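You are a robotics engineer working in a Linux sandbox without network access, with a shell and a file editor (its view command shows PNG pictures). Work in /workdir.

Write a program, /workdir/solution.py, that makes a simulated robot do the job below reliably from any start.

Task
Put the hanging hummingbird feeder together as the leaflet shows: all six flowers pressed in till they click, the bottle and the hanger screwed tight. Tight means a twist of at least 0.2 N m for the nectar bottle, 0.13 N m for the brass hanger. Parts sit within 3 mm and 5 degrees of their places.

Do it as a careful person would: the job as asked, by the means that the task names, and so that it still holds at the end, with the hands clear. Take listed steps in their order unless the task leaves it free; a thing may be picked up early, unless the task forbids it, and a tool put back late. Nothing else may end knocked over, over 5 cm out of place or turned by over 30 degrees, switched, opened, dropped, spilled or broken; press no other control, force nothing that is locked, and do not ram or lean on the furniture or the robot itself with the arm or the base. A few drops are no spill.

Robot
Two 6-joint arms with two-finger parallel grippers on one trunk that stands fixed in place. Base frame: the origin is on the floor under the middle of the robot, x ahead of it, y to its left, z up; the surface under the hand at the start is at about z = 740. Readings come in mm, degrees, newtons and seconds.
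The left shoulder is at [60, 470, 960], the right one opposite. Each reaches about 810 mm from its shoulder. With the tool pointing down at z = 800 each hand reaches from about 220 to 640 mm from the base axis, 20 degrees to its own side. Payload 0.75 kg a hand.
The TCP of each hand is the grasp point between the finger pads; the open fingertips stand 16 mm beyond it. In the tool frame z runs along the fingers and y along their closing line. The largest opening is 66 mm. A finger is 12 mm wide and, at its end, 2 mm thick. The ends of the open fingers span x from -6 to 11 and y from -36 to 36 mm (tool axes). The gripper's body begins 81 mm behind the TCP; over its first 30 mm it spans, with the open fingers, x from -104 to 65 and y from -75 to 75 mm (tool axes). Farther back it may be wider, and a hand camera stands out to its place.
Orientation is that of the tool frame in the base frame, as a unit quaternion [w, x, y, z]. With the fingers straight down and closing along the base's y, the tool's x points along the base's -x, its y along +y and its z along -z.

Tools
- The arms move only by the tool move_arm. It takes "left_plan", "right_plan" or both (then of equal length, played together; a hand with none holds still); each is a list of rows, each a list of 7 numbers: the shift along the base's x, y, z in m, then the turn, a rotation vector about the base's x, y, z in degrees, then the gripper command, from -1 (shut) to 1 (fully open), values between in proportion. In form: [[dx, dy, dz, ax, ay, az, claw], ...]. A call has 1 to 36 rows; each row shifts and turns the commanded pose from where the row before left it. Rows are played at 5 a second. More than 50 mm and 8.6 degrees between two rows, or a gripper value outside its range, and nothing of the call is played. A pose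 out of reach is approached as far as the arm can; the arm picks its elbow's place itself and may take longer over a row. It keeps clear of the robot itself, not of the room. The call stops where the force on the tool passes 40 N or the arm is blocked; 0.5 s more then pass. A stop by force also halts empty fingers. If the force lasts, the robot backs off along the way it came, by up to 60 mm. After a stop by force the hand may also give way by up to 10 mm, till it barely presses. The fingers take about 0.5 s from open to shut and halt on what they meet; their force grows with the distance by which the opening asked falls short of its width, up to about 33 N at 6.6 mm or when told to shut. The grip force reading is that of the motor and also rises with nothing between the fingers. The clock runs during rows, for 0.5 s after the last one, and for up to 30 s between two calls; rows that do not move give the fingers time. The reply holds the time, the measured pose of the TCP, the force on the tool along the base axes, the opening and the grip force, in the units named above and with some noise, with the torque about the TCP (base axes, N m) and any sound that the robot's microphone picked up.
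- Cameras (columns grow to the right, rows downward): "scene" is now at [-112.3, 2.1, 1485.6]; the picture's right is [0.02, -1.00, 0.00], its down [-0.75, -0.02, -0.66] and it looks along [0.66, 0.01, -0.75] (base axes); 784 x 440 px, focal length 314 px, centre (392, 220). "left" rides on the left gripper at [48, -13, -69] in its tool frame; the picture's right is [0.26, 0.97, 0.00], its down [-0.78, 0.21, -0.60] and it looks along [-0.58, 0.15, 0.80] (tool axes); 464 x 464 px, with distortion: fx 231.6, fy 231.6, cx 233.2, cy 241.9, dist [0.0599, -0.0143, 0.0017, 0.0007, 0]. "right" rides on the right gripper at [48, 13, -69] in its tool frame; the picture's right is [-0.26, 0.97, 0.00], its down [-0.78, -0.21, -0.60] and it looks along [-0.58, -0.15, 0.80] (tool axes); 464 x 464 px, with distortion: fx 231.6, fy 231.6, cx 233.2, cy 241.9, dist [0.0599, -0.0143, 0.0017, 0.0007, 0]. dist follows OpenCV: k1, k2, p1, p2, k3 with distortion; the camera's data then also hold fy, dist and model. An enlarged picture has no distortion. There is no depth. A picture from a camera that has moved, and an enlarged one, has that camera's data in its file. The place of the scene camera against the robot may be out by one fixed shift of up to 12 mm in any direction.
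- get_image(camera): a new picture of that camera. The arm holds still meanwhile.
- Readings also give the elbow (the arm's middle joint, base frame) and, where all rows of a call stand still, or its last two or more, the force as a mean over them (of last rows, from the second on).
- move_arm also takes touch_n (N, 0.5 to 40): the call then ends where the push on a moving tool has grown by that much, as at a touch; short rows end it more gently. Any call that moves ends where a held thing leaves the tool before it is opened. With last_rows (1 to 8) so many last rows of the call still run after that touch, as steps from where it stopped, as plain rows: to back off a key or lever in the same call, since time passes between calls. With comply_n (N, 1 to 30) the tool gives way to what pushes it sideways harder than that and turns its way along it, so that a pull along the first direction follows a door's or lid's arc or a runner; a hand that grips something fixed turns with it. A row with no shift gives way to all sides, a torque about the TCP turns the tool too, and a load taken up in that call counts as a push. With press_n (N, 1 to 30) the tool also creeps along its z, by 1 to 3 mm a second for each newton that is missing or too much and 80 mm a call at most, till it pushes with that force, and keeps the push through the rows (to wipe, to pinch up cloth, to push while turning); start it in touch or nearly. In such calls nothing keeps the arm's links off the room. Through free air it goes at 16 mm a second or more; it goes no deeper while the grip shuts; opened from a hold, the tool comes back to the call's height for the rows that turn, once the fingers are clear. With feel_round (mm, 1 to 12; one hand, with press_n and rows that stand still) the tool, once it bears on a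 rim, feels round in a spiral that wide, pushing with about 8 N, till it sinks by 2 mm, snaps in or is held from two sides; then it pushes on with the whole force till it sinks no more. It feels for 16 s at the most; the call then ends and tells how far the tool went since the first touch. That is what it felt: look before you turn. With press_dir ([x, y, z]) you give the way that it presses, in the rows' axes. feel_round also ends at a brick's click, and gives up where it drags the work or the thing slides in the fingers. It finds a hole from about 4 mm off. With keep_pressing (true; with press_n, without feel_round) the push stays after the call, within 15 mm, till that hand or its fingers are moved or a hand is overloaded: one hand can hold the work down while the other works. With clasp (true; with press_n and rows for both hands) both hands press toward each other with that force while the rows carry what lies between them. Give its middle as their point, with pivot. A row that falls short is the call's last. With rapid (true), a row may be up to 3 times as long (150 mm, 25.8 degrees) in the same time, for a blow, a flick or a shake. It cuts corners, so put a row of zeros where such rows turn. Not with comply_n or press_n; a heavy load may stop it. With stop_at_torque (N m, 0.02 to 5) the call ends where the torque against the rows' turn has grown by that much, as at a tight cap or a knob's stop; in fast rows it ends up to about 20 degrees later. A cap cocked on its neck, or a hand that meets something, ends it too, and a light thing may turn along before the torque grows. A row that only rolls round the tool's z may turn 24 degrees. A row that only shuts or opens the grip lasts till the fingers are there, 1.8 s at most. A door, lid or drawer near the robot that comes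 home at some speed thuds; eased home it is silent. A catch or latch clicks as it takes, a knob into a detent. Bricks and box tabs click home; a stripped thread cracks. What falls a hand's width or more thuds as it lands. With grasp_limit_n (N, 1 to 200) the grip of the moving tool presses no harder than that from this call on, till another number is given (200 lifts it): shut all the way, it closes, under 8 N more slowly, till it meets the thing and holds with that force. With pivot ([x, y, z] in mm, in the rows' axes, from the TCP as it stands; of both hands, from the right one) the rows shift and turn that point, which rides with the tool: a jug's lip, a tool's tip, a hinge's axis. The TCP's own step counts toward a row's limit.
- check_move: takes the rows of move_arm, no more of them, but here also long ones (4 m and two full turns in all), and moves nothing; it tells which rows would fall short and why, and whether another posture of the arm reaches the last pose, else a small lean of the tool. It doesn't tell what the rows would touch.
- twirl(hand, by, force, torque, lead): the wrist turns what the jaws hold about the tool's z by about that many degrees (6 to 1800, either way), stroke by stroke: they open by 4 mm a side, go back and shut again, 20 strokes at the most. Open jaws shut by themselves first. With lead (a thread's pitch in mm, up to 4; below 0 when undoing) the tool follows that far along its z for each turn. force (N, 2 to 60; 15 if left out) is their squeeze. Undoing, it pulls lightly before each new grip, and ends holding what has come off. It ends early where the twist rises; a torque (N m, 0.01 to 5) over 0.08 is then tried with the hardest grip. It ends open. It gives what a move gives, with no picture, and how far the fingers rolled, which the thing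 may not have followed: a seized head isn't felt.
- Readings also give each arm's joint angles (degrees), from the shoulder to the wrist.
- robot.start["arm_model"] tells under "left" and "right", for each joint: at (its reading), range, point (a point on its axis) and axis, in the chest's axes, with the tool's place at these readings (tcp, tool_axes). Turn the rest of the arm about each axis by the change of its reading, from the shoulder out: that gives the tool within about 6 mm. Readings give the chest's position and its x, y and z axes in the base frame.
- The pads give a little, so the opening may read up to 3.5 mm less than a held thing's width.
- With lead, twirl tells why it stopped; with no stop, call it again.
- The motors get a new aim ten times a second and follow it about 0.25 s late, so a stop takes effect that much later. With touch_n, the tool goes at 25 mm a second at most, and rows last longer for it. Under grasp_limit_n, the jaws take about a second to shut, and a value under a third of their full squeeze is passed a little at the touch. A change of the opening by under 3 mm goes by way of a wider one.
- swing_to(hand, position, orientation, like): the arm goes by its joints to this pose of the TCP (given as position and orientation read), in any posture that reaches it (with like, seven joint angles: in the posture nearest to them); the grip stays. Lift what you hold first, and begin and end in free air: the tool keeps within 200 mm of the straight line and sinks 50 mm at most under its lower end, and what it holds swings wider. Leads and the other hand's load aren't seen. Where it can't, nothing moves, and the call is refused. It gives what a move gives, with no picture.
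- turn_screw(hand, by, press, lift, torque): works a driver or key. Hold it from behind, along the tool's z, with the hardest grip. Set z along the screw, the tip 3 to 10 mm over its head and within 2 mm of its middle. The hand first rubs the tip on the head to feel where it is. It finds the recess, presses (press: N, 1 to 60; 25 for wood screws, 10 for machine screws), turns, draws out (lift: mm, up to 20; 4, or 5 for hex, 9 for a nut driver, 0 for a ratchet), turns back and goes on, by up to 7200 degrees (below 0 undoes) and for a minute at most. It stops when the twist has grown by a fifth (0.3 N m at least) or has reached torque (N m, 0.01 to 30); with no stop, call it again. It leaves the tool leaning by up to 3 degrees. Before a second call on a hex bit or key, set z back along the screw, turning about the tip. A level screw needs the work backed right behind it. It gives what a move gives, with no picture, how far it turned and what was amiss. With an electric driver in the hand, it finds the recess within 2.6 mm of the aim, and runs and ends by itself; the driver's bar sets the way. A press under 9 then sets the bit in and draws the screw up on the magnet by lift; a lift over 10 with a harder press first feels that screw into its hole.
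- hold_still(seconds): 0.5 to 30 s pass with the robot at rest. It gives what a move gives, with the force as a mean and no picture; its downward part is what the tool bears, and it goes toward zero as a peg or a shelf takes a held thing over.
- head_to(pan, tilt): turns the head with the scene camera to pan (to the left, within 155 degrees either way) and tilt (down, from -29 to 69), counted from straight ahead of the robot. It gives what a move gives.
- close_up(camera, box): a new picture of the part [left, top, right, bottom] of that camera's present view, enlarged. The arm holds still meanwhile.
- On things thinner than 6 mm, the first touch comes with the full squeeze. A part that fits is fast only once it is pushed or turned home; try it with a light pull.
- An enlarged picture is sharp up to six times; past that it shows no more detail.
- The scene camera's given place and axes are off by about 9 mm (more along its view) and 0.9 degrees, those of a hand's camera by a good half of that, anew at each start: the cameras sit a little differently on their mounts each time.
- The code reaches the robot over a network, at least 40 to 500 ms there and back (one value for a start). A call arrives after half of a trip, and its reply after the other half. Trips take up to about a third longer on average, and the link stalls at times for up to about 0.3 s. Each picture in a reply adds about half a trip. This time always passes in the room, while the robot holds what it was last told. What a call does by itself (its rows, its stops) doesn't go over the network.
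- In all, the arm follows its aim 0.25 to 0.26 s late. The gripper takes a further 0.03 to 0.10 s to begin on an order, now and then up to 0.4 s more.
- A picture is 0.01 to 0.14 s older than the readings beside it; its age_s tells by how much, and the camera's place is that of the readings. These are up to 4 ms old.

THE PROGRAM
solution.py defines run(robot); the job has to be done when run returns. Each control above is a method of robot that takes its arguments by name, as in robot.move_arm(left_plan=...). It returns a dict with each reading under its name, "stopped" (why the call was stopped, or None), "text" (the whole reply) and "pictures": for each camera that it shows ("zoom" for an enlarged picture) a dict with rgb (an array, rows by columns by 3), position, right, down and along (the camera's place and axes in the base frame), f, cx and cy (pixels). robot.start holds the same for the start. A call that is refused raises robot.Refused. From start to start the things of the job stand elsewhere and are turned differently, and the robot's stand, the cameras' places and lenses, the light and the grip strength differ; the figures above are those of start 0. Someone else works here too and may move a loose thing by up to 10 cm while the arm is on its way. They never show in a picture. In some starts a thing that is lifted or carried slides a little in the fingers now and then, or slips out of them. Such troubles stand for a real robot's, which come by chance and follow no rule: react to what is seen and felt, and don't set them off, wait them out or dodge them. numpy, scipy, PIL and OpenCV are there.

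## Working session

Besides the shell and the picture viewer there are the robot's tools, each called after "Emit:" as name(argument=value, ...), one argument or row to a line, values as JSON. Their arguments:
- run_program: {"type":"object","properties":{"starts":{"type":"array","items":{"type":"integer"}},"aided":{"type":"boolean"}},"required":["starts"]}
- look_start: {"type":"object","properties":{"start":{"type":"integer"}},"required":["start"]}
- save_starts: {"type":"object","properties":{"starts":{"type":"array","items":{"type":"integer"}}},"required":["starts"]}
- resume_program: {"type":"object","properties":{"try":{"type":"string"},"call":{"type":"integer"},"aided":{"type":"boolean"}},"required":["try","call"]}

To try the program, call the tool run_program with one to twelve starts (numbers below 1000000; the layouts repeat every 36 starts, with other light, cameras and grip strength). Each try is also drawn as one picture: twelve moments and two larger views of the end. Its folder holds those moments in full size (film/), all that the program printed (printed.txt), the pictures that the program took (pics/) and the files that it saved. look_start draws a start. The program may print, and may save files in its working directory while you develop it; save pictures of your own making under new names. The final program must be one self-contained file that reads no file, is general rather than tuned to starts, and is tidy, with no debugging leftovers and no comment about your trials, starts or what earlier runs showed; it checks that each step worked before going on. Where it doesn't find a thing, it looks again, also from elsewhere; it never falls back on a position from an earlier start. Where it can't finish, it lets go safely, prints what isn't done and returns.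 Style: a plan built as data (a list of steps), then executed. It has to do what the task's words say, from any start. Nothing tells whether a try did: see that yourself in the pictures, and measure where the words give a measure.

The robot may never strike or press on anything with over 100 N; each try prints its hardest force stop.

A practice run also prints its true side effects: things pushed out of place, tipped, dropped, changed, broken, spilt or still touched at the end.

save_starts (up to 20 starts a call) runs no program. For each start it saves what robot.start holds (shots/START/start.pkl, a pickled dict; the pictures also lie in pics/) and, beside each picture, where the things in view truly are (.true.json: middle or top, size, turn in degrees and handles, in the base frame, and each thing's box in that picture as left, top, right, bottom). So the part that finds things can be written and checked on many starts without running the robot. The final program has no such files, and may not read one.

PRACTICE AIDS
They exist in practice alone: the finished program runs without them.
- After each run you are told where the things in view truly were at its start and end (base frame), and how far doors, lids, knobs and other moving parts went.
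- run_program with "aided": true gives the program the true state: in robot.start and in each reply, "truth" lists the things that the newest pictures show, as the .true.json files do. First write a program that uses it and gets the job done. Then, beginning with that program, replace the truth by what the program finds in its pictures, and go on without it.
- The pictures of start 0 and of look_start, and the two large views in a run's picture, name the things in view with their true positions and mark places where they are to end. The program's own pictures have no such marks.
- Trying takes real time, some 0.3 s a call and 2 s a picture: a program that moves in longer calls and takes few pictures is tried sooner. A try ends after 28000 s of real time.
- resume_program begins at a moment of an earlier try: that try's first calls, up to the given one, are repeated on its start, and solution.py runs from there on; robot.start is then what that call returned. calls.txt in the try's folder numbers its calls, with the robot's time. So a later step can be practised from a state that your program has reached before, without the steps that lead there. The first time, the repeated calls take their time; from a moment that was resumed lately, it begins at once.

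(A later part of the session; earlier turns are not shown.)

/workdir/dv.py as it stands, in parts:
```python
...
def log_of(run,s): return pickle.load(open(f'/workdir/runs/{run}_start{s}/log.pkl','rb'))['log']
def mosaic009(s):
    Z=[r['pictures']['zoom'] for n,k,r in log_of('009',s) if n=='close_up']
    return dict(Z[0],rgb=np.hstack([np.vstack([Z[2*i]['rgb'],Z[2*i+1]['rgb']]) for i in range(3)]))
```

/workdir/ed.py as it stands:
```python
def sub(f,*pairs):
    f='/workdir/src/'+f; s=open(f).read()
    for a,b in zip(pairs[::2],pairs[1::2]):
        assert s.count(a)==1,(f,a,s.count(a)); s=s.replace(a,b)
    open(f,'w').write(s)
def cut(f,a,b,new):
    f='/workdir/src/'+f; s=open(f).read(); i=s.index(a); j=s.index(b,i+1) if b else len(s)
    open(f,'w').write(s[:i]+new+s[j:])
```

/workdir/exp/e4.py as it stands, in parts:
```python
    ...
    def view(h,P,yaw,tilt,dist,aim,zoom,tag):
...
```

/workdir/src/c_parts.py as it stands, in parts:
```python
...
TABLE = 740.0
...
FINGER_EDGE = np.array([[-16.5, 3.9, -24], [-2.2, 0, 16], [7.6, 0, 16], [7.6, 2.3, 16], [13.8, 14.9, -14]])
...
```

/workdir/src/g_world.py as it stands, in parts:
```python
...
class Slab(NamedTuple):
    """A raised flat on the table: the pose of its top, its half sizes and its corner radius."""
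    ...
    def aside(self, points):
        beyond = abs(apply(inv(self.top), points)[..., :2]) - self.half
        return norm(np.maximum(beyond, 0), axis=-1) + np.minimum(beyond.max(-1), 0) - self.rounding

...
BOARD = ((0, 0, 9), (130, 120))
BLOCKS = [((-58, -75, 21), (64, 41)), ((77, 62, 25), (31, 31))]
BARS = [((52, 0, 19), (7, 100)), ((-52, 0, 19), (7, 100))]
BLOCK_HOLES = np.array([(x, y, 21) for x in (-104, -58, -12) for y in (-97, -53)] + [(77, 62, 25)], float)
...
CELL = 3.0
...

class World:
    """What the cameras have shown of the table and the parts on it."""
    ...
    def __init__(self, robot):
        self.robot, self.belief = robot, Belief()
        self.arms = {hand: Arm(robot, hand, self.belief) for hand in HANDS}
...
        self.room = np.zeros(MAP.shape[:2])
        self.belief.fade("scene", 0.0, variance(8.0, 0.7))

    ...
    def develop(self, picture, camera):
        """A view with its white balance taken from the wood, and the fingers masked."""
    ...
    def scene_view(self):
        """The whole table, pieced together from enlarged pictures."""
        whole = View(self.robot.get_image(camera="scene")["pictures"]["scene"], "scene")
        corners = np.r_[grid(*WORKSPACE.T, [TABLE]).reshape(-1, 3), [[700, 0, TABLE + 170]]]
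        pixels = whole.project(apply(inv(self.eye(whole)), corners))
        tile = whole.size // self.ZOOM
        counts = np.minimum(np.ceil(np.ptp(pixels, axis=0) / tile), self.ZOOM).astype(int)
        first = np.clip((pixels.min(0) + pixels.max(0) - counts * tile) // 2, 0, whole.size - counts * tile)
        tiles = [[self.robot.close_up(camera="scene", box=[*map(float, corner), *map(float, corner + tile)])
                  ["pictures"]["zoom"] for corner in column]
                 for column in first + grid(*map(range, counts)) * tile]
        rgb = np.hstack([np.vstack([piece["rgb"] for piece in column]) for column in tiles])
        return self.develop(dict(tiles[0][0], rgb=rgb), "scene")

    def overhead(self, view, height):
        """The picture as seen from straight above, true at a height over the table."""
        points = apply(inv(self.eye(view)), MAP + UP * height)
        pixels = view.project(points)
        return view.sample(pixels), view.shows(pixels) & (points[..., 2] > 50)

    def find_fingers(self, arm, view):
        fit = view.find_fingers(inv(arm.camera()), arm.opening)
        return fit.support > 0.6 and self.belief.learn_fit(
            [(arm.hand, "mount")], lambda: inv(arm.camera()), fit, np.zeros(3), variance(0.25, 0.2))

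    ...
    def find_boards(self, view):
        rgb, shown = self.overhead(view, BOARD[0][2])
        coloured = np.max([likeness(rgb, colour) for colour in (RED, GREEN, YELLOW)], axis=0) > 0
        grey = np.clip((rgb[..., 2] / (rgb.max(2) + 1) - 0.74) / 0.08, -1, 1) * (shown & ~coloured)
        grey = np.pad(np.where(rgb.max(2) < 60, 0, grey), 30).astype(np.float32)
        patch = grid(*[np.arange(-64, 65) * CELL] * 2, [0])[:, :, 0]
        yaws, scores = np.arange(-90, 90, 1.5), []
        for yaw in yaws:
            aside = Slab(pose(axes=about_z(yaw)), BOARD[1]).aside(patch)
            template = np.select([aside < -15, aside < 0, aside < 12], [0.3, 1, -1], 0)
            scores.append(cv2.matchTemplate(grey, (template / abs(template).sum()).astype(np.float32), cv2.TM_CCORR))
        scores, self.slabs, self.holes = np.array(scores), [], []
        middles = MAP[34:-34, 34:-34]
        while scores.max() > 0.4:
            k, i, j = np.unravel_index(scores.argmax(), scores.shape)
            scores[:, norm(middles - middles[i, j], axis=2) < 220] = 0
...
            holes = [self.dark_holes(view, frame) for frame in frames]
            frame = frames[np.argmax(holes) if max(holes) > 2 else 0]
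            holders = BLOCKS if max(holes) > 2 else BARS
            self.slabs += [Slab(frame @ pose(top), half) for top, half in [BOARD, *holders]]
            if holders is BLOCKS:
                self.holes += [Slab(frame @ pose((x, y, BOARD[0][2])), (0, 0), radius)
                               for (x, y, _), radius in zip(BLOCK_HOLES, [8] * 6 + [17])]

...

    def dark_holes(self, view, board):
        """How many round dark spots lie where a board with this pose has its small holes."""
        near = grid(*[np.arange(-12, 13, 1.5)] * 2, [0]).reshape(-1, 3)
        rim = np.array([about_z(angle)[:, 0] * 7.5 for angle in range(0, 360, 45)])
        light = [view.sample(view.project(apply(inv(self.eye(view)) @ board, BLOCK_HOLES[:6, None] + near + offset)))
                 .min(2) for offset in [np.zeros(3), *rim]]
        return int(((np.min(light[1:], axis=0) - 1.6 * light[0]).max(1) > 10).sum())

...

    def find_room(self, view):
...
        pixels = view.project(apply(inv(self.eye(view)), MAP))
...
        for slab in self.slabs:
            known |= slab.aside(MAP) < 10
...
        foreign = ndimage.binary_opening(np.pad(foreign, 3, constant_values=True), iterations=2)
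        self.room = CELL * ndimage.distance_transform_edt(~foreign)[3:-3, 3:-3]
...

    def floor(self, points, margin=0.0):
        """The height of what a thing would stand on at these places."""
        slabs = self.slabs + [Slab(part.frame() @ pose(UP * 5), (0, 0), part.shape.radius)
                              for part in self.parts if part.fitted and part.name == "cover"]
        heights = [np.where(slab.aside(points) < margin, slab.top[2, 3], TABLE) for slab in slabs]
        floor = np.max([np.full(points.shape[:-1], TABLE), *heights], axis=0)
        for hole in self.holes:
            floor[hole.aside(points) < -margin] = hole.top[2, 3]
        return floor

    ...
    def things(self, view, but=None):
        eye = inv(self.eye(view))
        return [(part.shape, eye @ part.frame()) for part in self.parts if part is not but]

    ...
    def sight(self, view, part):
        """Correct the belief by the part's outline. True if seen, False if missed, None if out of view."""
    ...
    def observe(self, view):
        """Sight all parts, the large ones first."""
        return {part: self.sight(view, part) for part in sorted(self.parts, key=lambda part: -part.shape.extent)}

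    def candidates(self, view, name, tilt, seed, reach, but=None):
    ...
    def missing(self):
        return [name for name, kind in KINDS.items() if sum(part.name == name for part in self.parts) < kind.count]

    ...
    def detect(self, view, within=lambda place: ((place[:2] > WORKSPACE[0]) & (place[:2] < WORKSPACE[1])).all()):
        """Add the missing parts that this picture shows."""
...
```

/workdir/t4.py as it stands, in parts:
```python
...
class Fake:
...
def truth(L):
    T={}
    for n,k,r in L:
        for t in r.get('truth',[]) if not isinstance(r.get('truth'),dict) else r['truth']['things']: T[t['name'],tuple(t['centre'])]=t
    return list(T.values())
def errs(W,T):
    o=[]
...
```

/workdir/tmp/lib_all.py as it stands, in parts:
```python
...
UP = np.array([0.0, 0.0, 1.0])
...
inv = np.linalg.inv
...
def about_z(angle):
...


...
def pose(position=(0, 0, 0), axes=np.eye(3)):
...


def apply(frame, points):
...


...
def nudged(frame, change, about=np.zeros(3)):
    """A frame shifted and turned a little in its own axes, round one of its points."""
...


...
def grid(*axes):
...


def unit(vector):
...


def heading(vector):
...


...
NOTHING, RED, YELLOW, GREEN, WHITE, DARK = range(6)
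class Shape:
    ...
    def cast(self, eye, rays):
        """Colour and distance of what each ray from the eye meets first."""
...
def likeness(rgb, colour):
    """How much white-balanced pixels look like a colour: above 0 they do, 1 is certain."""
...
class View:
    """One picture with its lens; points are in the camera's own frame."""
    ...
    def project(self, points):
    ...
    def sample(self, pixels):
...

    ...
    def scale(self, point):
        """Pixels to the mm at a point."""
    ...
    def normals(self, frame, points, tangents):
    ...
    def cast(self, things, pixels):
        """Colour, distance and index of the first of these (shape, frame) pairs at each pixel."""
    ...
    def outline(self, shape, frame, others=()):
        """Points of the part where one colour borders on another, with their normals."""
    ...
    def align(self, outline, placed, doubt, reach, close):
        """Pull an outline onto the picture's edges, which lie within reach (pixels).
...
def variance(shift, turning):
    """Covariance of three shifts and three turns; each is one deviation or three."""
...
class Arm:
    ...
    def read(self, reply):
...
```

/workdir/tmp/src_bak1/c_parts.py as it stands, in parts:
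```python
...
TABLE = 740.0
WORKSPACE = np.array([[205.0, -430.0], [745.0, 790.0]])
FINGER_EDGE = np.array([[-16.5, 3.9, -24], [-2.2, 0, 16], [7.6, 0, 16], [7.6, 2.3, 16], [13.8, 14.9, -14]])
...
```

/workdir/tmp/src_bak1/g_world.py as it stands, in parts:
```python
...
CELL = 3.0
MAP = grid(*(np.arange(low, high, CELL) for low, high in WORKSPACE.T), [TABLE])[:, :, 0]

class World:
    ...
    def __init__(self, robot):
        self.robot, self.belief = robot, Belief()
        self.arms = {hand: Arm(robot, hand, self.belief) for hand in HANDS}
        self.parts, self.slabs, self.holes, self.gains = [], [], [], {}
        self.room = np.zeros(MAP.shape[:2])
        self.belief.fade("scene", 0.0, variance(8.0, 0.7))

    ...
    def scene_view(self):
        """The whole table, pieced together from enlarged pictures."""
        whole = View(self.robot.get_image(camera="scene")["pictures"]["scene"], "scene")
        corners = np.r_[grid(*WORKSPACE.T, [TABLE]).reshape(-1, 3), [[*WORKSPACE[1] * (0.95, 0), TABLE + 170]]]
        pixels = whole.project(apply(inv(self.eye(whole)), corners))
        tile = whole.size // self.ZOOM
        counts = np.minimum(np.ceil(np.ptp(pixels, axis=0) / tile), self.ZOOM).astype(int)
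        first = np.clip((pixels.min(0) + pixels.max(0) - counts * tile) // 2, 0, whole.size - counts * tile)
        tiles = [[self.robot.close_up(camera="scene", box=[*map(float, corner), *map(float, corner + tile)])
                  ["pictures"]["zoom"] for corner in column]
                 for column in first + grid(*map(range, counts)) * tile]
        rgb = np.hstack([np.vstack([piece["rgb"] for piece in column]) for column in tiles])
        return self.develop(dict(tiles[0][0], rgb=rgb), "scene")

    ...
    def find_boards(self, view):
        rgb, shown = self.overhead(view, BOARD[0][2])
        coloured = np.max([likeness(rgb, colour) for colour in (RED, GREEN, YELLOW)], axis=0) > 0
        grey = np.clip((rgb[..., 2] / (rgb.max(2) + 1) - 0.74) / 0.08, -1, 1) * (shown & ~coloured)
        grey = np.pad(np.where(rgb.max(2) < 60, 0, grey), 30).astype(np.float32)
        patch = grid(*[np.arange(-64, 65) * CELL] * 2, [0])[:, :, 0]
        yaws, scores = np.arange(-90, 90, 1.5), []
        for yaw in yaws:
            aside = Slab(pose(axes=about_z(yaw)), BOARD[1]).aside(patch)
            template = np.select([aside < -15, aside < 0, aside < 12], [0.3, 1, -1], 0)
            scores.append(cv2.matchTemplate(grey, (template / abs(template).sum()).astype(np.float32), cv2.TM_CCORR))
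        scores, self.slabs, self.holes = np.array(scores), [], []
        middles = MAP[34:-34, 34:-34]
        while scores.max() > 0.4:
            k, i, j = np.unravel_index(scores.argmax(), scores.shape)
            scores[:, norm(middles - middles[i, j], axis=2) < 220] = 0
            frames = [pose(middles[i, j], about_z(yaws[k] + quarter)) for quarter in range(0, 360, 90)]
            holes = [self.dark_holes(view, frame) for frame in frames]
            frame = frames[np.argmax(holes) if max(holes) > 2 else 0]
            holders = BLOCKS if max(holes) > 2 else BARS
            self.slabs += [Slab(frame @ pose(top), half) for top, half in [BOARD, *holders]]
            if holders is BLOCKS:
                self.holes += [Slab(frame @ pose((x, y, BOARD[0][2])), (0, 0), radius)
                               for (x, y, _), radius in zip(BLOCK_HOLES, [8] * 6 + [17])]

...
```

```bash
cd /workdir && cp -r src tmp/src_bak1 && python3 - <<'EOF'
from ed import *
sub('c_parts.py','WORKSPACE = np.array([[205.0, -430.0], [745.0, 790.0]])','WORKSPACE = np.array([[205.0, -430.0], [790.0, 790.0]])')
sub('g_world.py',
'''MAP = grid(*(np.arange(low, high, CELL) for low, high in WORKSPACE.T), [TABLE])[:, :, 0]''',
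'''MAP = grid(*(np.arange(low, high, CELL) for low, high in WORKSPACE.T + [(0, 70), (0, 0)]), [TABLE])[:, :, 0]''',
'''        self.parts, self.slabs, self.holes, self.gains = [], [], [], {}
''','''        self.parts, self.slabs, self.holes, self.walls, self.refuted, self.gains = [], [], [], [], [], {}
''',
'''[[*WORKSPACE[1] * (0.95, 0), TABLE + 170]]]''','''[[700, 0, TABLE + 170]]]''',
'''            frames = [pose(middles[i, j], about_z(yaws[k] + quarter)) for quarter in range(0, 360, 90)]
            holes = [self.dark_holes(view, frame) for frame in frames]
''','''            frames = [self.align_board(view, pose(middles[i, j], about_z(yaws[k] + quarter))) for quarter in (0, 90)]
            frames += [frame @ pose(axes=about_z(180)) for frame in frames]
            holes = [self.dark_holes(view, frame) for frame in frames]
''',
'''    def dark_holes(self''','''    def align_board(self, view, board):
        """Pull a board's pose onto its outline against the wood."""
        eye, points, tangents = self.eye(view), [], []
        corners = np.array([(1, 1, 0), (-1, 1, 0), (-1, -1, 0), (1, -1, 0), (1, 1, 0)]) * (*BOARD[1], 0)
        for a, b in itertools.pairwise(corners):
            hidden = (apply(inv(board), eye[:3, 3]) - a) @ (a + b) < 0
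            points += list(np.linspace(a, b, 40)[2:-2] + UP * BOARD[0][2] * hidden)
            tangents += [unit(b - a)] * 36
        points, tangents, guess = np.array(points), np.array(tangents), inv(eye) @ board
        sides = np.tile([NOTHING, WHITE], (len(points), 1))
        fit = view.align(lambda at: (points, view.normals(at, points, tangents), sides),
                         lambda change: nudged(guess, change), variance((5, 5, 0.01), (0.01, 0.01, 2)),
                         9 * view.scale(guess[:3, 3]), view.scale(guess[:3, 3]))
        return eye @ fit.frame if fit.support > 0.3 else board

    def dark_holes(self''')
cut('g_world.py','    def find_room(self','    def floor(self','''    def not_wood(self, view, height):
        rgb, shown = self.overhead(view, height)
        return (np.max([likeness(rgb, colour) for colour in (RED, GREEN, YELLOW, WHITE, DARK)], axis=0) > 0) | ~shown

    def find_room(self, view):
        """How far each place is from the table's edge and from foreign things; tall ones at the back are walls."""
        pixels = view.project(apply(inv(self.eye(view)), MAP))
        known = (view.cast(self.things(view), pixels)[2] >= 0).reshape(MAP.shape[:2])
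        for slab in self.slabs:
            known |= slab.aside(MAP) < 10
        foreign = self.not_wood(view, 0) & ~ndimage.binary_dilation(known, iterations=4)
        foreign = ndimage.binary_opening(np.pad(foreign, 3, constant_values=True), iterations=2)
        self.room = CELL * ndimage.distance_transform_edt(~foreign)[3:-3, 3:-3]
        self.room = np.minimum(self.room, WORKSPACE[1, 0] - 60 - MAP[..., 0])
        tall = foreign[3:-3, 3:-3] & (MAP[..., 0] > 600)
        for height in (40, 80, 120, 160):
            tall &= ndimage.binary_dilation(self.not_wood(view, height), iterations=2)
        labels, count = ndimage.label(ndimage.binary_opening(tall, iterations=2))
        boxes = [cv2.minAreaRect(MAP[labels == k + 1][:, :2].astype(np.float32)) for k in range(count)]
        self.walls = [Slab(pose((*middle, TABLE + 280), about_z(yaw)), np.array(size) / 2, 5)
                      for middle, size, yaw in boxes if max(size) > 80]

''')
EOF
cat > t8.py <<'EOF'
from t4 import *
ims=[]
for s in map(int,sys.argv[1:]):
    L=log_of('009',s); T=truth(L); W=World(Fake(L))
    v=W.develop(mosaic009(s),'scene'); W.find_boards(v); W.detect(v)
    for n,k,r in L:
        if n=='move_arm':
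            for a in W.arms.values(): a.read(r)
        if n=='get_image' and k['camera']!='scene':
            a=W.arms[k['camera']]; u=W.develop(r['pictures'][a.hand],a.hand); W.find_fingers(a,u); W.observe(u)
    W.find_boards(v); W.find_room(v)
    print(s,[(b.top[:2,3].round(1).tolist(),round(heading(b.top[:3,0]),1)) for b in W.slabs[::3]],[(t['centre'],t['yaw'],t['size']) for t in T if 'board' in t['name'] or 'leaf' in t['name']],W.missing())
    rgb,_=W.overhead(v,0); im=np.clip(rgb,0,255).astype(np.uint8)[:,:,::-1].copy()
    im[(W.room>0)&(W.room<4)]=(255,0,0)
    for w in W.walls: im[abs(w.aside(MAP))<2]=(0,0,255)
    ims.append(np.ascontiguousarray(im[::-1,::-1]))
h=np.vstack([np.hstack(ims[i:i+2]) for i in range(0,len(ims),2)]); cv2.imwrite('tmp/m%s.png'%sys.argv[1],h)
EOF
(python3 t8.py 0 1 3 5 > tmp/a.txt 2>&1 & sleep 2; python3 t8.py 7 8 11 12 > tmp/b.txt 2>&1; wait); cat tmp/a.txt tmp/b.txt; python3 -c "
import cv2,numpy as np; cv2.imwrite('tmp/m.png',np.vstack([cv2.imread('tmp/m0.png'),cv2.imread('tmp/m7.png')]))"
```

```text
0 [([475.0, 416.0], 24.0), ([463.0, -109.0], 0.0)] [([460.0, -105.0, 752.0], -90.0, [240.0, 260.0, 25.0]), ([468.0, 419.0, 749.0], -66.0, [240.0, 260.0, 19.0]), ([867.0, 184.0, 873.0], -75.0, [420.0, 193.0, 265.0])] []
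1 [([439.0, 548.0], 7.5), ([460.0, -4.0], 0.0)] [([460.0, -5.0, 752.0], -90.0, [240.0, 260.0, 25.0]), ([444.0, 551.0, 749.0], -83.0, [240.0, 260.0, 19.0]), ([849.0, 297.0, 873.0], -105.0, [420.0, 193.0, 265.0])] []
Traceback (most recent call last):
  File "/workdir/t8.py", line 4, in <module>
    L=log_of('009',s); T=truth(L); W=World(Fake(L))
  File "/workdir/dv.py", line 17, in log_of
    def log_of(run,s): return pickle.load(open(f'/workdir/runs/{run}_start{s}/log.pkl','rb'))['log']
                                          ~~~~^^^^^^^^^^^^^^^^^^^^^^^^^^^^^^^^^^^^^^^^^^^^^^
FileNotFoundError: [Errno 2] No such file or directory: '/workdir/runs/009_start3/log.pkl'
7 [([385.0, 485.0], 10.5), ([409.0, -52.0], 0.0)] [([410.0, -55.0, 752.0], -90.0, [240.0, 260.0, 25.0]), ([387.0, 484.0, 749.0], -80.0, [240.0, 260.0, 19.0]), ([830.0, 213.0, 873.0], -81.0, [420.0, 193.0, 265.0])] []
8 [([520.0, 329.0], -1.5), ([457.0, -208.0], -1.5)] [([460.0, -205.0, 752.0], -90.0, [240.0, 260.0, 25.0]), ([517.0, 333.0, 749.0], -91.0, [240.0, 260.0, 19.0]), ([833.0, 94.0, 873.0], -90.0, [420.0, 193.0, 265.0])] []
11 [([475.0, 491.0], -1.5), ([415.0, -52.0], 0.0)] [([410.0, -55.0, 752.0], -90.0, [240.0, 260.0, 25.0]), ([475.0, 488.0, 749.0], -92.0, [240.0, 260.0, 19.0]), ([793.0, 108.0, 873.0], -103.0, [420.0, 193.0, 265.0])] []
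12 [([448.0, 578.0], 84.0), ([388.0, 56.0], -4.5)] [([394.0, 56.0, 752.0], -94.0, [240.0, 260.0, 25.0]), ([453.0, 581.0, 749.0], -96.0, [240.0, 260.0, 19.0]), ([803.0, 355.0, 873.0], -94.0, [420.0, 193.0, 265.0])] [][ WARN:0@0.009] global loadsave.cpp:275 findDecoder imread_('tmp/m0.png'): can't open/read file: check file path/integrity
Traceback (most recent call last):
  File "<string>", line 2, in <module>
    import cv2,numpy as np; cv2.imwrite('tmp/m.png',np.vstack([cv2.imread('tmp/m0.png'),cv2.imread('tmp/m7.png')]))
                                                    ~~~~~~~~~^^^^^^^^^^^^^^^^^^^^^^^^^^^^^^^^^^^^^^^^^^^^^^^^^^^^^
ValueError: all the input arrays must have same number of dimensions, but the array at index 0 has 2 dimension(s) and the array at index 1 has 3 dimension(s)
```

View /workdir/tmp/m.png

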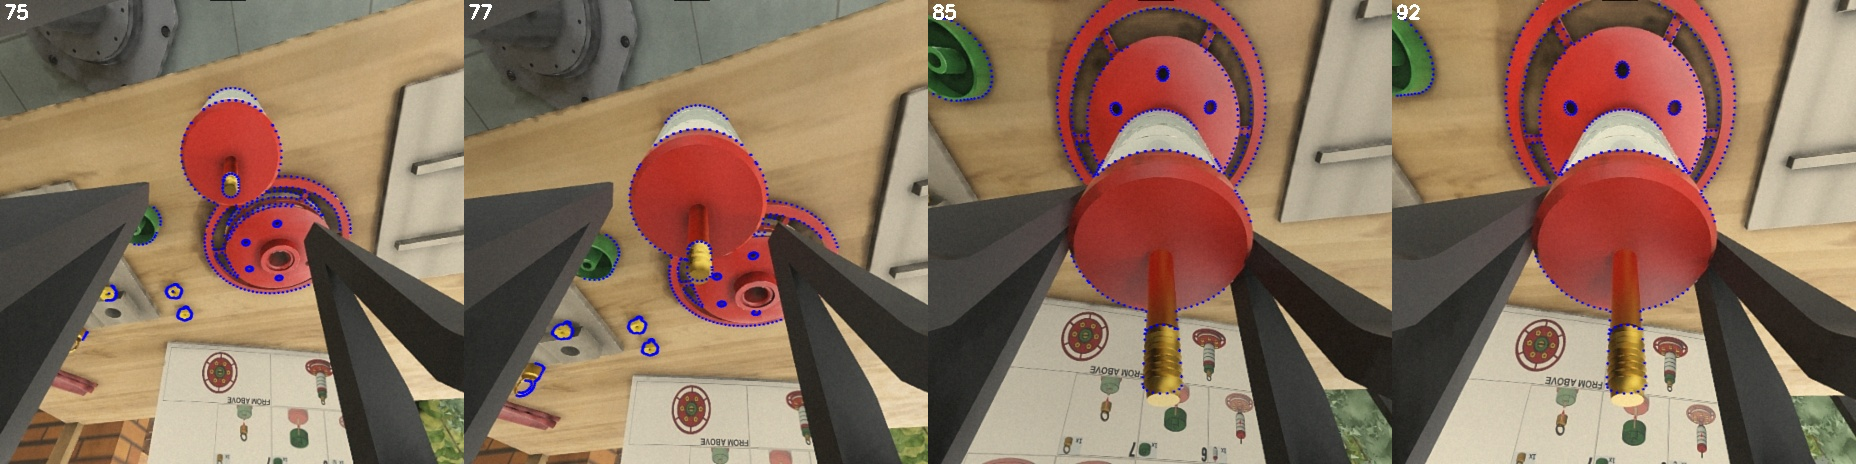

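```bash
cd /workdir && cat > t9.py <<'EOF'
from t4 import *
al=View.align
for s in (0,12):
    L=log_of('009',s); T=truth(L); W=World(Fake(L))
    v=W.develop(mosaic009(s),'scene')
    def align(self,outline,placed,*a):
        f=al(self,outline,placed,*a); p,n,sd=outline(placed(np.zeros(6))); px=self.project(apply(placed(np.zeros(6)),p))
        print(f.support,f.seen,[ (self.sample((px+k*n)[None])[0].reshape(4,36,3)[:,18]).round().tolist() for k in (-9,9)]); return f
    View.align=align
    W.find_boards(v); break
EOF
python3 t9.py
```

```text
0.0 0 [[[204.0, 195.0, 177.0], [172.0, 162.0, 145.0], [173.0, 163.0, 150.0], [188.0, 176.0, 162.0]], [[216.0, 186.0, 142.0], [218.0, 189.0, 141.0], [164.0, 138.0, 101.0], [220.0, 188.0, 143.0]]]
0.04861111111111111 7 [[[165.0, 156.0, 138.0], [101.0, 87.0, 72.0], [217.0, 108.0, 105.0], [191.0, 161.0, 121.0]], [[63.0, 56.0, 47.0], [207.0, 175.0, 133.0], [175.0, 154.0, 121.0], [223.0, 193.0, 148.0]]]
0.0 0 [[[211.0, 90.0, 85.0], [167.0, 157.0, 139.0], [164.0, 154.0, 137.0], [170.0, 163.0, 144.0]], [[202.0, 74.0, 68.0], [175.0, 147.0, 102.0], [131.0, 105.0, 73.0], [204.0, 178.0, 134.0]]]
0.09722222222222222 14 [[[167.0, 156.0, 140.0], [100.0, 82.0, 59.0], [165.0, 162.0, 147.0], [206.0, 79.0, 72.0]], [[89.0, 81.0, 65.0], [169.0, 139.0, 96.0], [167.0, 156.0, 142.0], [201.0, 80.0, 72.0]]]
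```

```bash
cd /workdir && python3 - <<'EOF'
from ed import *
sub('g_world.py','np.tile([NOTHING, WHITE]','np.tile([WHITE, NOTHING]')
EOF
sed -i 's/,t\[.size.\]) for t in T if .board. in t\[.name.\] or .leaf. in t\[.name.\]/) for t in T if "board" in t["name"]/' t8.py
(python3 t8.py 0 1 5 7 > tmp/a.txt 2>&1 & sleep 2; python3 t8.py 8 11 12 12 > tmp/b.txt 2>&1; wait); cat tmp/a.txt tmp/b.txt; python3 -c "
import cv2,numpy as np; cv2.imwrite('tmp/m.png',np.vstack([cv2.imread('tmp/m0.png'),cv2.imread('tmp/m8.png')]))"
```

```text
0 [([475.3, 405.2], 114.3), ([464.2, -107.8], -0.6)] [([460.0, -105.0, 752.0], -90.0), ([468.0, 419.0, 749.0], -66.0)] []
1 [([439.3, 547.7], 7.5), ([458.7, -3.9], 0.2)] [([460.0, -5.0, 752.0], -90.0), ([444.0, 551.0, 749.0], -83.0)] []
5 [([402.4, 633.5], 1.5), ([419.0, 44.6], -0.0)] [([418.0, 46.0, 752.0], -90.0), ([402.0, 635.0, 749.0], -89.0)] []
7 [([406.9, -52.5], 0.2), ([383.5, 482.8], 9.8)] [([410.0, -55.0, 752.0], -90.0), ([387.0, 484.0, 749.0], -80.0)] []
8 [([520.8, 328.5], -1.7), ([462.4, -209.6], -0.8)] [([460.0, -205.0, 752.0], -90.0), ([517.0, 333.0, 749.0], -91.0)] []
11 [([478.3, 490.4], -1.6), ([414.8, -51.8], -0.7)] [([410.0, -55.0, 752.0], -90.0), ([475.0, 488.0, 749.0], -92.0)] []
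12 [([443.6, 570.8], -6.9), ([386.0, 53.1], -4.3)] [([394.0, 56.0, 752.0], -94.0), ([453.0, 581.0, 749.0], -96.0)] []
12 [([443.6, 570.8], -6.9), ([386.0, 53.1], -4.3)] [([394.0, 56.0, 752.0], -94.0), ([453.0, 581.0, 749.0], -96.0)] []
```

View /workdir/tmp/m.png

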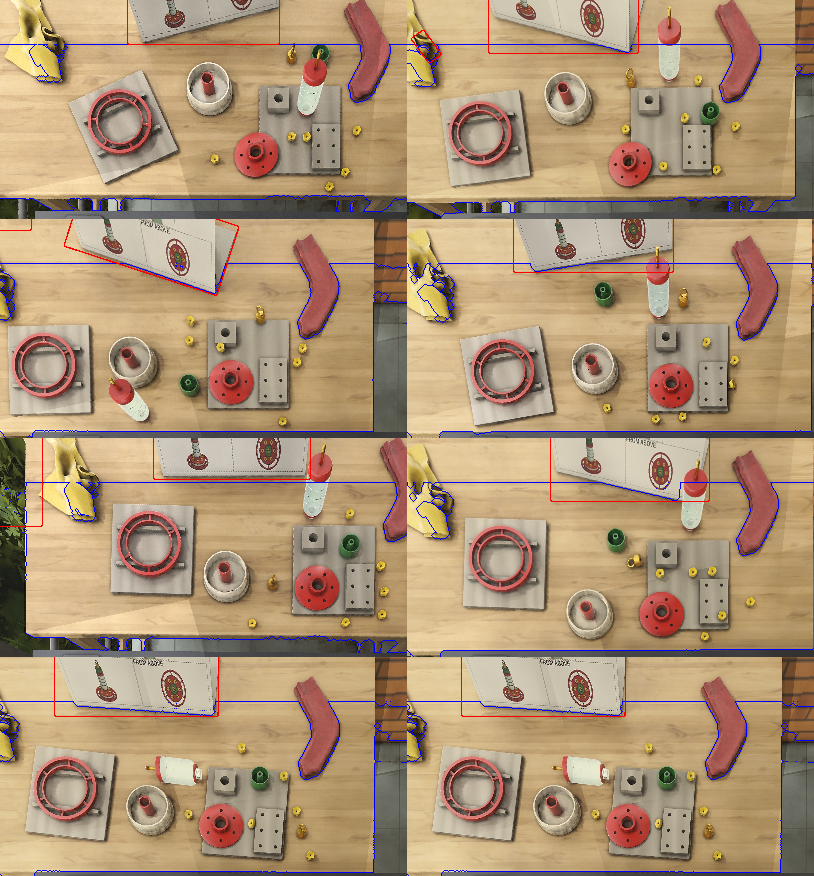

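```bash
cd /workdir && python3 - <<'EOF'
from ed import *
sub('g_world.py',
'self.parts, self.slabs, self.holes, self.walls, self.refuted, self.gains = [], [], [], [], [], {}','self.parts, self.slabs, self.holes, self.refuted, self.gains = [], [], [], [], {}',
'        self.room = np.zeros(MAP.shape[:2])\n','        self.room, self.leeway = np.zeros(MAP.shape[:2]), np.full(MAP.shape[:2], 200.0)\n',
'''            frames = [self.align_board(view, pose(middles[i, j], about_z(yaws[k] + quarter))) for quarter in (0, 90)]
            frames += [frame @ pose(axes=about_z(180)) for frame in frames]
''','''            fits = [self.align_board(view, pose(middles[i, j], about_z(yaws[k] + quarter))) for quarter in (0, 90)]
            frames = [self.eye(view) @ fit.frame @ pose(axes=about_z(half))
                      for fit in sorted(fits, key=lambda fit: -fit.seen) for half in (0, 180)]
''',
'''        fit = view.align(lambda at: (points, view.normals(at, points, tangents), sides),
                         lambda change: nudged(guess, change), variance((5, 5, 0.01), (0.01, 0.01, 2)),
                         9 * view.scale(guess[:3, 3]), view.scale(guess[:3, 3]))
        return eye @ fit.frame if fit.support > 0.3 else board
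''','''        return view.align(lambda at: (points, view.normals(at, points, tangents), sides),
                          lambda change: nudged(guess, change), variance((5, 5, 0.01), (0.01, 0.01, 2)),
                          9 * view.scale(guess[:3, 3]), view.scale(guess[:3, 3]))
''',
'''        return (np.max([likeness(rgb, colour) for colour in (RED, GREEN, YELLOW, WHITE, DARK)], axis=0) > 0) | ~shown
''','''        coloured = np.max([likeness(rgb, colour) for colour in (RED, GREEN, YELLOW, WHITE)], axis=0) > -0.4
        return coloured | (likeness(rgb, DARK) > 0) | ~shown
''',
"from foreign things; tall ones at the back are walls.","from foreign things, and from the tall ones at the back.")
cut('g_world.py','        labels, count = ndimage.label(ndimage.binary_opening(tall','    def floor(self','''        labels, _ = ndimage.label(ndimage.binary_opening(tall, iterations=2))
        tall = np.isin(labels, labels[-4]) & (labels > 0)
        tall[-1] = True
        self.leeway = CELL * ndimage.distance_transform_edt(~tall)

    def wall_distance(self, points):
        cells = np.clip((points[:, :2] - WORKSPACE[0]) // CELL, 0, np.array(MAP.shape[:2]) - 1).astype(int)
        return np.maximum(self.leeway[cells[:, 0], cells[:, 1]] - 10, points[:, 2] - TABLE - 280)

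''')
s=open('t8.py').read()
s=s.replace("for w in W.walls: im[abs(w.aside(MAP))<2]=(0,0,255)","im[(W.leeway>0)&(W.leeway<4)]=(0,0,255); print('   ',errs(W,T)[:150])")
open('t8.py','w').write(s)
EOF
(python3 t8.py 0 1 5 7 > tmp/a.txt 2>&1 & sleep 2; python3 t8.py 8 11 12 12 > tmp/b.txt 2>&1; wait); cat tmp/a.txt tmp/b.txt; python3 -c "
import cv2,numpy as np; cv2.imwrite('tmp/m.png',np.vstack([cv2.imread('tmp/m0.png'),cv2.imread('tmp/m8.png')[:219]]))"
```

```text
0 [([475.3, 405.2], 114.3), ([464.2, -107.8], -0.6)] [([460.0, -105.0, 752.0], -90.0), ([468.0, 419.0, 749.0], -66.0)] []
    cov [5,-4,-1] 6/7 | bas [8,-4,0] 0/0 | bot [4,-4,-1] 0/0 | rin [8,-2,-1] 0/0 | moa [3,-5,0] 0/0 | flo [5,-4,0] 0/0 | flo [5,-4,0] 0/0 | flo [6,-3,0] 0
1 [([439.3, 547.7], 7.5), ([458.7, -3.9], 0.2)] [([460.0, -5.0, 752.0], -90.0), ([444.0, 551.0, 749.0], -83.0)] []
    cov [0,1,-1] 8/8 | bot [-3,3,-1] 0/0 | rin [-1,2,-3] 1/0 | bas [-1,1,0] 0/0 | moa [2,3,-3] 7/0 | flo [1,2,0] 0/0 | flo [2,1,-1] 2/0 | flo [1,2,0] 0/0 
5 [([402.4, 633.5], 1.5), ([419.0, 44.6], -0.0)] [([418.0, 46.0, 752.0], -90.0), ([402.0, 635.0, 749.0], -89.0)] []
    bot [-2,-3,0] 0/0 | cov [1,0,-1] 0/0 | rin [3,2,-2] 0/0 | bas [3,1,0] 0/0 | moa [1,1,0] 0/0 | flo [1,0,0] 0/0 | flo [2,0,0] 0/0 | flo [1,-1,0] 0/0 | f
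7 [([406.9, -52.5], 0.2), ([383.5, 482.8], 9.8)] [([410.0, -55.0, 752.0], -90.0), ([387.0, 484.0, 749.0], -80.0)] []
    bot [-5,3,-1] 0/0 | cov [-2,1,0] 0/0 | rin [-1,2,-2] 1/0 | bas [-2,2,0] 0/0 | moa [-3,1,0] 0/0 | flo [-2,2,0] 0/0 | flo [-2,2,0] 0/0 | flo [-1,1,0] 0/
8 [([520.8, 328.5], -1.7), ([462.4, -209.6], -0.8)] [([460.0, -205.0, 752.0], -90.0), ([517.0, 333.0, 749.0], -91.0)] []
    cov [-2,-4,0] 1/0 | rin [2,-2,0] 1/0 | bas [1,-2,0] 0/0 | bot [-2,-5,0] 0/0 | moa [-5,-4,0] 4/0 | flo [-4,-5,0] 0/0 | flo [-2,-6,0] 0/0 | flo [-4,-6,0
11 [([478.3, 490.4], -1.6), ([414.8, -51.8], -0.7)] [([410.0, -55.0, 752.0], -90.0), ([475.0, 488.0, 749.0], -92.0)] []
    cov [4,1,-2] 1/0 | bot [3,2,0] 0/0 | rin [2,3,1] 1/0 | bas [3,3,0] 0/0 | moa [4,3,0] 0/0 | flo [5,2,0] 0/0 | flo [4,1,0] 0/0 | flo [5,2,0] 0/0 | flo [
12 [([443.6, 570.8], -6.9), ([386.0, 53.1], -4.3)] [([394.0, 56.0, 752.0], -94.0), ([453.0, 581.0, 749.0], -96.0)] []
    cov [-6,-3,-1] 1/0 | bot [-11,-9,4] 97/90 | bas [-5,-3,0] 0/0 | rin [-4,-4,0] 1/0 | moa [-7,-3,-3] 6/0 | flo [-7,-2,0] 0/0 | flo [-7,-3,0] 0/0 | flo [
12 [([443.6, 570.8], -6.9), ([386.0, 53.1], -4.3)] [([394.0, 56.0, 752.0], -94.0), ([453.0, 581.0, 749.0], -96.0)] []
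    cov [-6,-3,-1] 1/0 | bot [-11,-9,4] 97/90 | bas [-5,-3,0] 0/0 | rin [-4,-4,0] 1/0 | moa [-7,-3,-3] 6/0 | flo [-7,-2,0] 0/0 | flo [-7,-3,0] 0/0 | flo [
```

View /workdir/tmp/m.png

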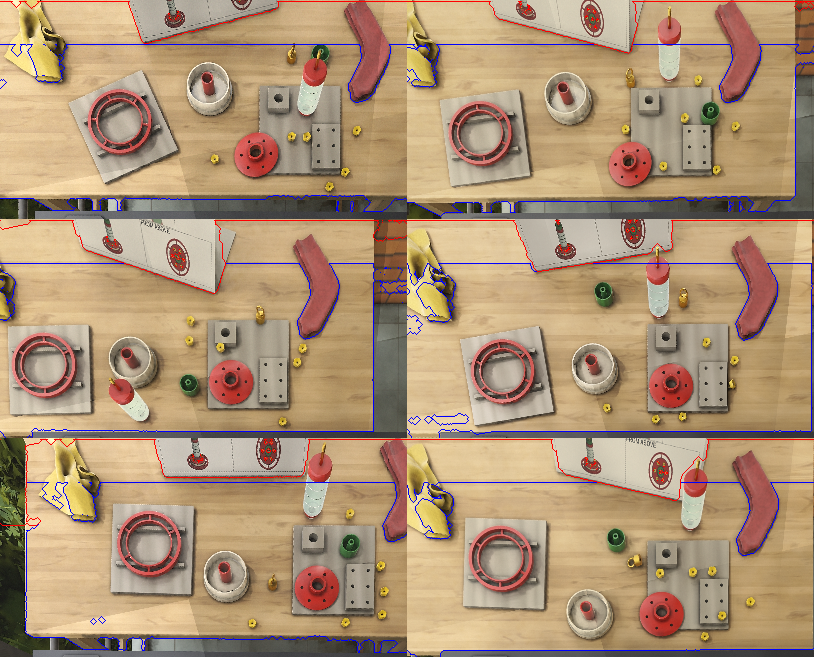

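```bash
cd /workdir && cat > t9.py <<'EOF'
from t4 import *
ab=World.align_board; ims=[]
for s in (0,1,12):
    L=log_of('009',s); T=truth(L); W=World(Fake(L))
    v=W.develop(mosaic009(s),'scene'); im=np.clip(v.rgb,0,255).astype(np.uint8)[:,:,::-1].copy()
    def align(self,view,b):
        f=ab(self,view,b); F=self.eye(view)@f.frame; print(s,b[:2,3],round(heading(b[:3,0])),f.seen,F[:2,3],round(heading(F[:3,0])))
        if not ims and b[1,3]>250 and abs(heading(b[:3,0]))<45:
            c=np.array([(1, 1, 0), (-1, 1, 0), (-1, -1, 0), (1, -1, 0)]) * (*BOARD[1], 0)+UP*9; u=v.project(apply(f.frame,c)); cv2.polylines(im,[u.round().astype(np.int32)],True,(255,0,0)); m=u.mean(0).astype(int); ims.append(im[m[1]-190:m[1]+190,m[0]-260:m[0]+260])
        return f
    World.align_board=align
    W.find_boards(v)
cv2.imwrite('tmp/m.png',ims[0])
EOF
python3 t9.py
```

```text
0 [487. 404.] 24 107 [487.67 404.48] 25
0 [487. 404.] 114 71 [486.95 392.84] 115
0 [ 478. -121.] 0 97 [ 484.33 -119.65] 0
0 [ 478. -121.] 90 45 [ 474.37 -125.75] 90
1 [451. 557.] 9 73 [451.43 554.7 ] 8
1 [451. 557.] 99 70 [452.17 544.74] 98
1 [475.   8.] 0 62 [475.73   6.23] 1
1 [475.   8.] 90 26 [473.52   8.13] 91
12 [439. 560.] -6 72 [437.74 557.66] -6
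12 [439. 560.] 84 69 [437.75 547.71] 84
12 [391.  50.] -3 50 [391.13  50.48] -3
12 [391.  50.] 87 36 [388.3   50.16] 87
```

View /workdir/tmp/m.png

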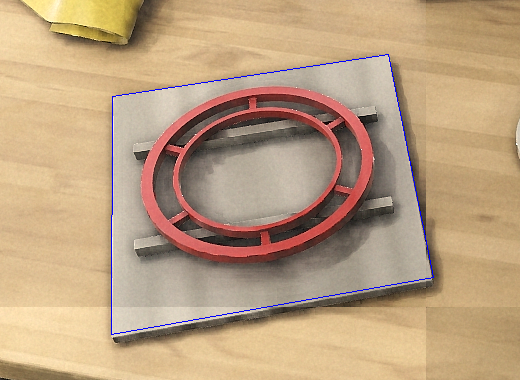

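```bash
cd /workdir && python3 - <<'EOF'
from ed import *
cut('g_world.py','        eye, points, tangents = self.eye(view), [], []','        sides = np.tile([WHITE','''        corners = np.array([(1, 1, 1), (-1, 1, 1), (-1, -1, 1), (1, -1, 1), (1, 1, 1)]) * (*BOARD[1], BOARD[0][2])
        points = np.concatenate([np.linspace(a, b, 40)[2:-2] for a, b in itertools.pairwise(corners)])
        tangents = np.repeat(unit(np.diff(corners, axis=0)), 36, axis=0)
        guess = inv(self.eye(view)) @ board
''')
sub('g_world.py',"Pull a board's pose onto its outline against the wood.","Pull a board's pose onto the outline of its top.",
"scores, self.slabs, self.holes = np.array(scores), [], []","scores, self.boards = np.array(scores), []",
"self.parts, self.slabs, self.holes, self.refuted, self.gains = [], [], [], [], {}","self.parts, self.boards, self.slabs, self.holes, self.refuted, self.gains = [], [], [], [], [], {}")
cut('g_world.py','            holders = BLOCKS if max','    def align_board','''            self.boards.append((view.reported, inv(self.eye(view)) @ frame, BLOCKS if max(holes) > 2 else BARS))
        self.lay_boards()

    def lay_boards(self):
        """Put the boards where the scene camera, as now calibrated, saw them."""
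        self.slabs, self.holes = [], []
        for reported, seen, holders in self.boards:
            eye = nudged(reported, self.belief["scene"])
            ray = eye[:3, :3] @ seen[:3, 3]
            frame = pose(eye[:3, 3] + ray * (TABLE - eye[2, 3]) / ray[2], about_z(heading((eye @ seen)[:3, 0])))
            self.slabs += [Slab(frame @ pose(top), half) for top, half in [BOARD, *holders]]
            if holders is BLOCKS:
                self.holes += [Slab(frame @ pose((x, y, BOARD[0][2])), (0, 0), radius)
                               for (x, y, _), radius in zip(BLOCK_HOLES, [8] * 6 + [17])]

''')
sub('g_world.py','''        return {part: self.sight(view, part) for part in sorted(self.parts, key=lambda part: -part.shape.extent)}
''','''        seen = {part: self.sight(view, part) for part in sorted(self.parts, key=lambda part: -part.shape.extent)}
        self.lay_boards()
        return seen
''','if holders is BLOCKS:','if holders == BLOCKS:')
s=open('t8.py').read()
s=s.replace("W.find_boards(v); W.find_room(v)","W.find_room(v)").replace("errs(W,T)[:150]","errs(W,T)[-75:]")
open('t8.py','w').write(s)
EOF
sed -i 's/^cv2.imwrite.*//' t9.py; python3 t9.py; (python3 t8.py 0 1 5 7 > tmp/a.txt 2>&1 & sleep 2; python3 t8.py 8 11 12 12 > tmp/b.txt 2>&1; wait); cat tmp/a.txt tmp/b.txt
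```

```text
0 [487. 404.] 24 131 [485.3  403.42] 25
0 [487. 404.] 114 69 [499.17 403.37] 115
0 [ 478. -121.] 0 96 [ 478.94 -119.6 ] -1
0 [ 478. -121.] 90 43 [ 485.7  -130.24] 90
1 [451. 557.] 9 85 [452.3  557.24] 9
1 [451. 557.] 99 65 [445.17 548.99] 98
1 [475.   8.] 0 69 [475.89   6.19] 1
1 [475.   8.] 90 21 [474.59   2.43] 87
12 [439. 560.] -6 79 [437.28 557.64] -6
12 [439. 560.] 84 69 [433.02 548.12] 84
12 [391.  50.] -3 65 [393.63  50.69] -3
12 [391.  50.] 87 33 [399.88  49.42] 86
0 [([472.9, 415.1], 24.6), ([463.4, -107.9], -0.7)] [([460.0, -105.0, 752.0], -90.0), ([468.0, 419.0, 749.0], -66.0)] []
    | flo [5,-4,0] 0/0 | flo [6,-2,0] 0/0 | flo [5,-4,0] 0/0 | han [6,-5,0] 0/0
1 [([440.5, 549.7], 8.9), ([458.0, -5.5], 0.2)] [([460.0, -5.0, 752.0], -90.0), ([444.0, 551.0, 749.0], -83.0)] []
    0 | flo [0,0,0] 0/0 | flo [1,2,0] 0/0 | flo [0,1,0] 0/0 | han [-1,-1,0] 0/0
5 [([400.6, 633.6], 1.8), ([415.9, 46.3], 0.0)] [([418.0, 46.0, 752.0], -90.0), ([402.0, 635.0, 749.0], -89.0)] []
    | flo [1,-1,0] 0/0 | flo [0,-1,0] 0/0 | flo [1,0,0] 0/0 | han [3,-1,-2] 3/0
7 [([384.4, 484.1], -170.4), ([407.7, -52.0], 0.1)] [([410.0, -55.0, 752.0], -90.0), ([387.0, 484.0, 749.0], -80.0)] []
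    flo [-2,2,0] 0/0 | flo [-1,1,0] 0/0 | flo [-4,5,4] 46/47 | han [-2,1,0] 0/0
8 [([527.2, 332.1], -1.2), ([470.8, -205.1], -0.6)] [([460.0, -205.0, 752.0], -90.0), ([517.0, 333.0, 749.0], -91.0)] []
    lo [1,-7,0] 0/0 | flo [-2,-4,0] 0/0 | flo [-1,-2,0] 0/0 | han [-1,-3,0] 0/0
11 [([475.6, 489.5], -2.0), ([414.1, -51.5], -0.9)] [([410.0, -55.0, 752.0], -90.0), ([475.0, 488.0, 749.0], -92.0)] []
     flo [4,1,1] 0/0 | flo [5,0,-4] 4/0 | flo [4,2,0] 0/0 | han [4,2,1] 107/111
12 [([443.5, 569.8], -6.6), ([390.0, 54.2], -3.9)] [([394.0, 56.0, 752.0], -94.0), ([453.0, 581.0, 749.0], -96.0)] []
    -6,-1,0] 0/0 | flo [-6,-2,1] 47/47 | flo [-4,-4,0] 0/0 | han [-6,-2,-1] 0/0
12 [([443.5, 569.8], -6.6), ([390.0, 54.2], -3.9)] [([394.0, 56.0, 752.0], -94.0), ([453.0, 581.0, 749.0], -96.0)] []
    -6,-1,0] 0/0 | flo [-6,-2,1] 47/47 | flo [-4,-4,0] 0/0 | han [-6,-2,-1] 0/0
```

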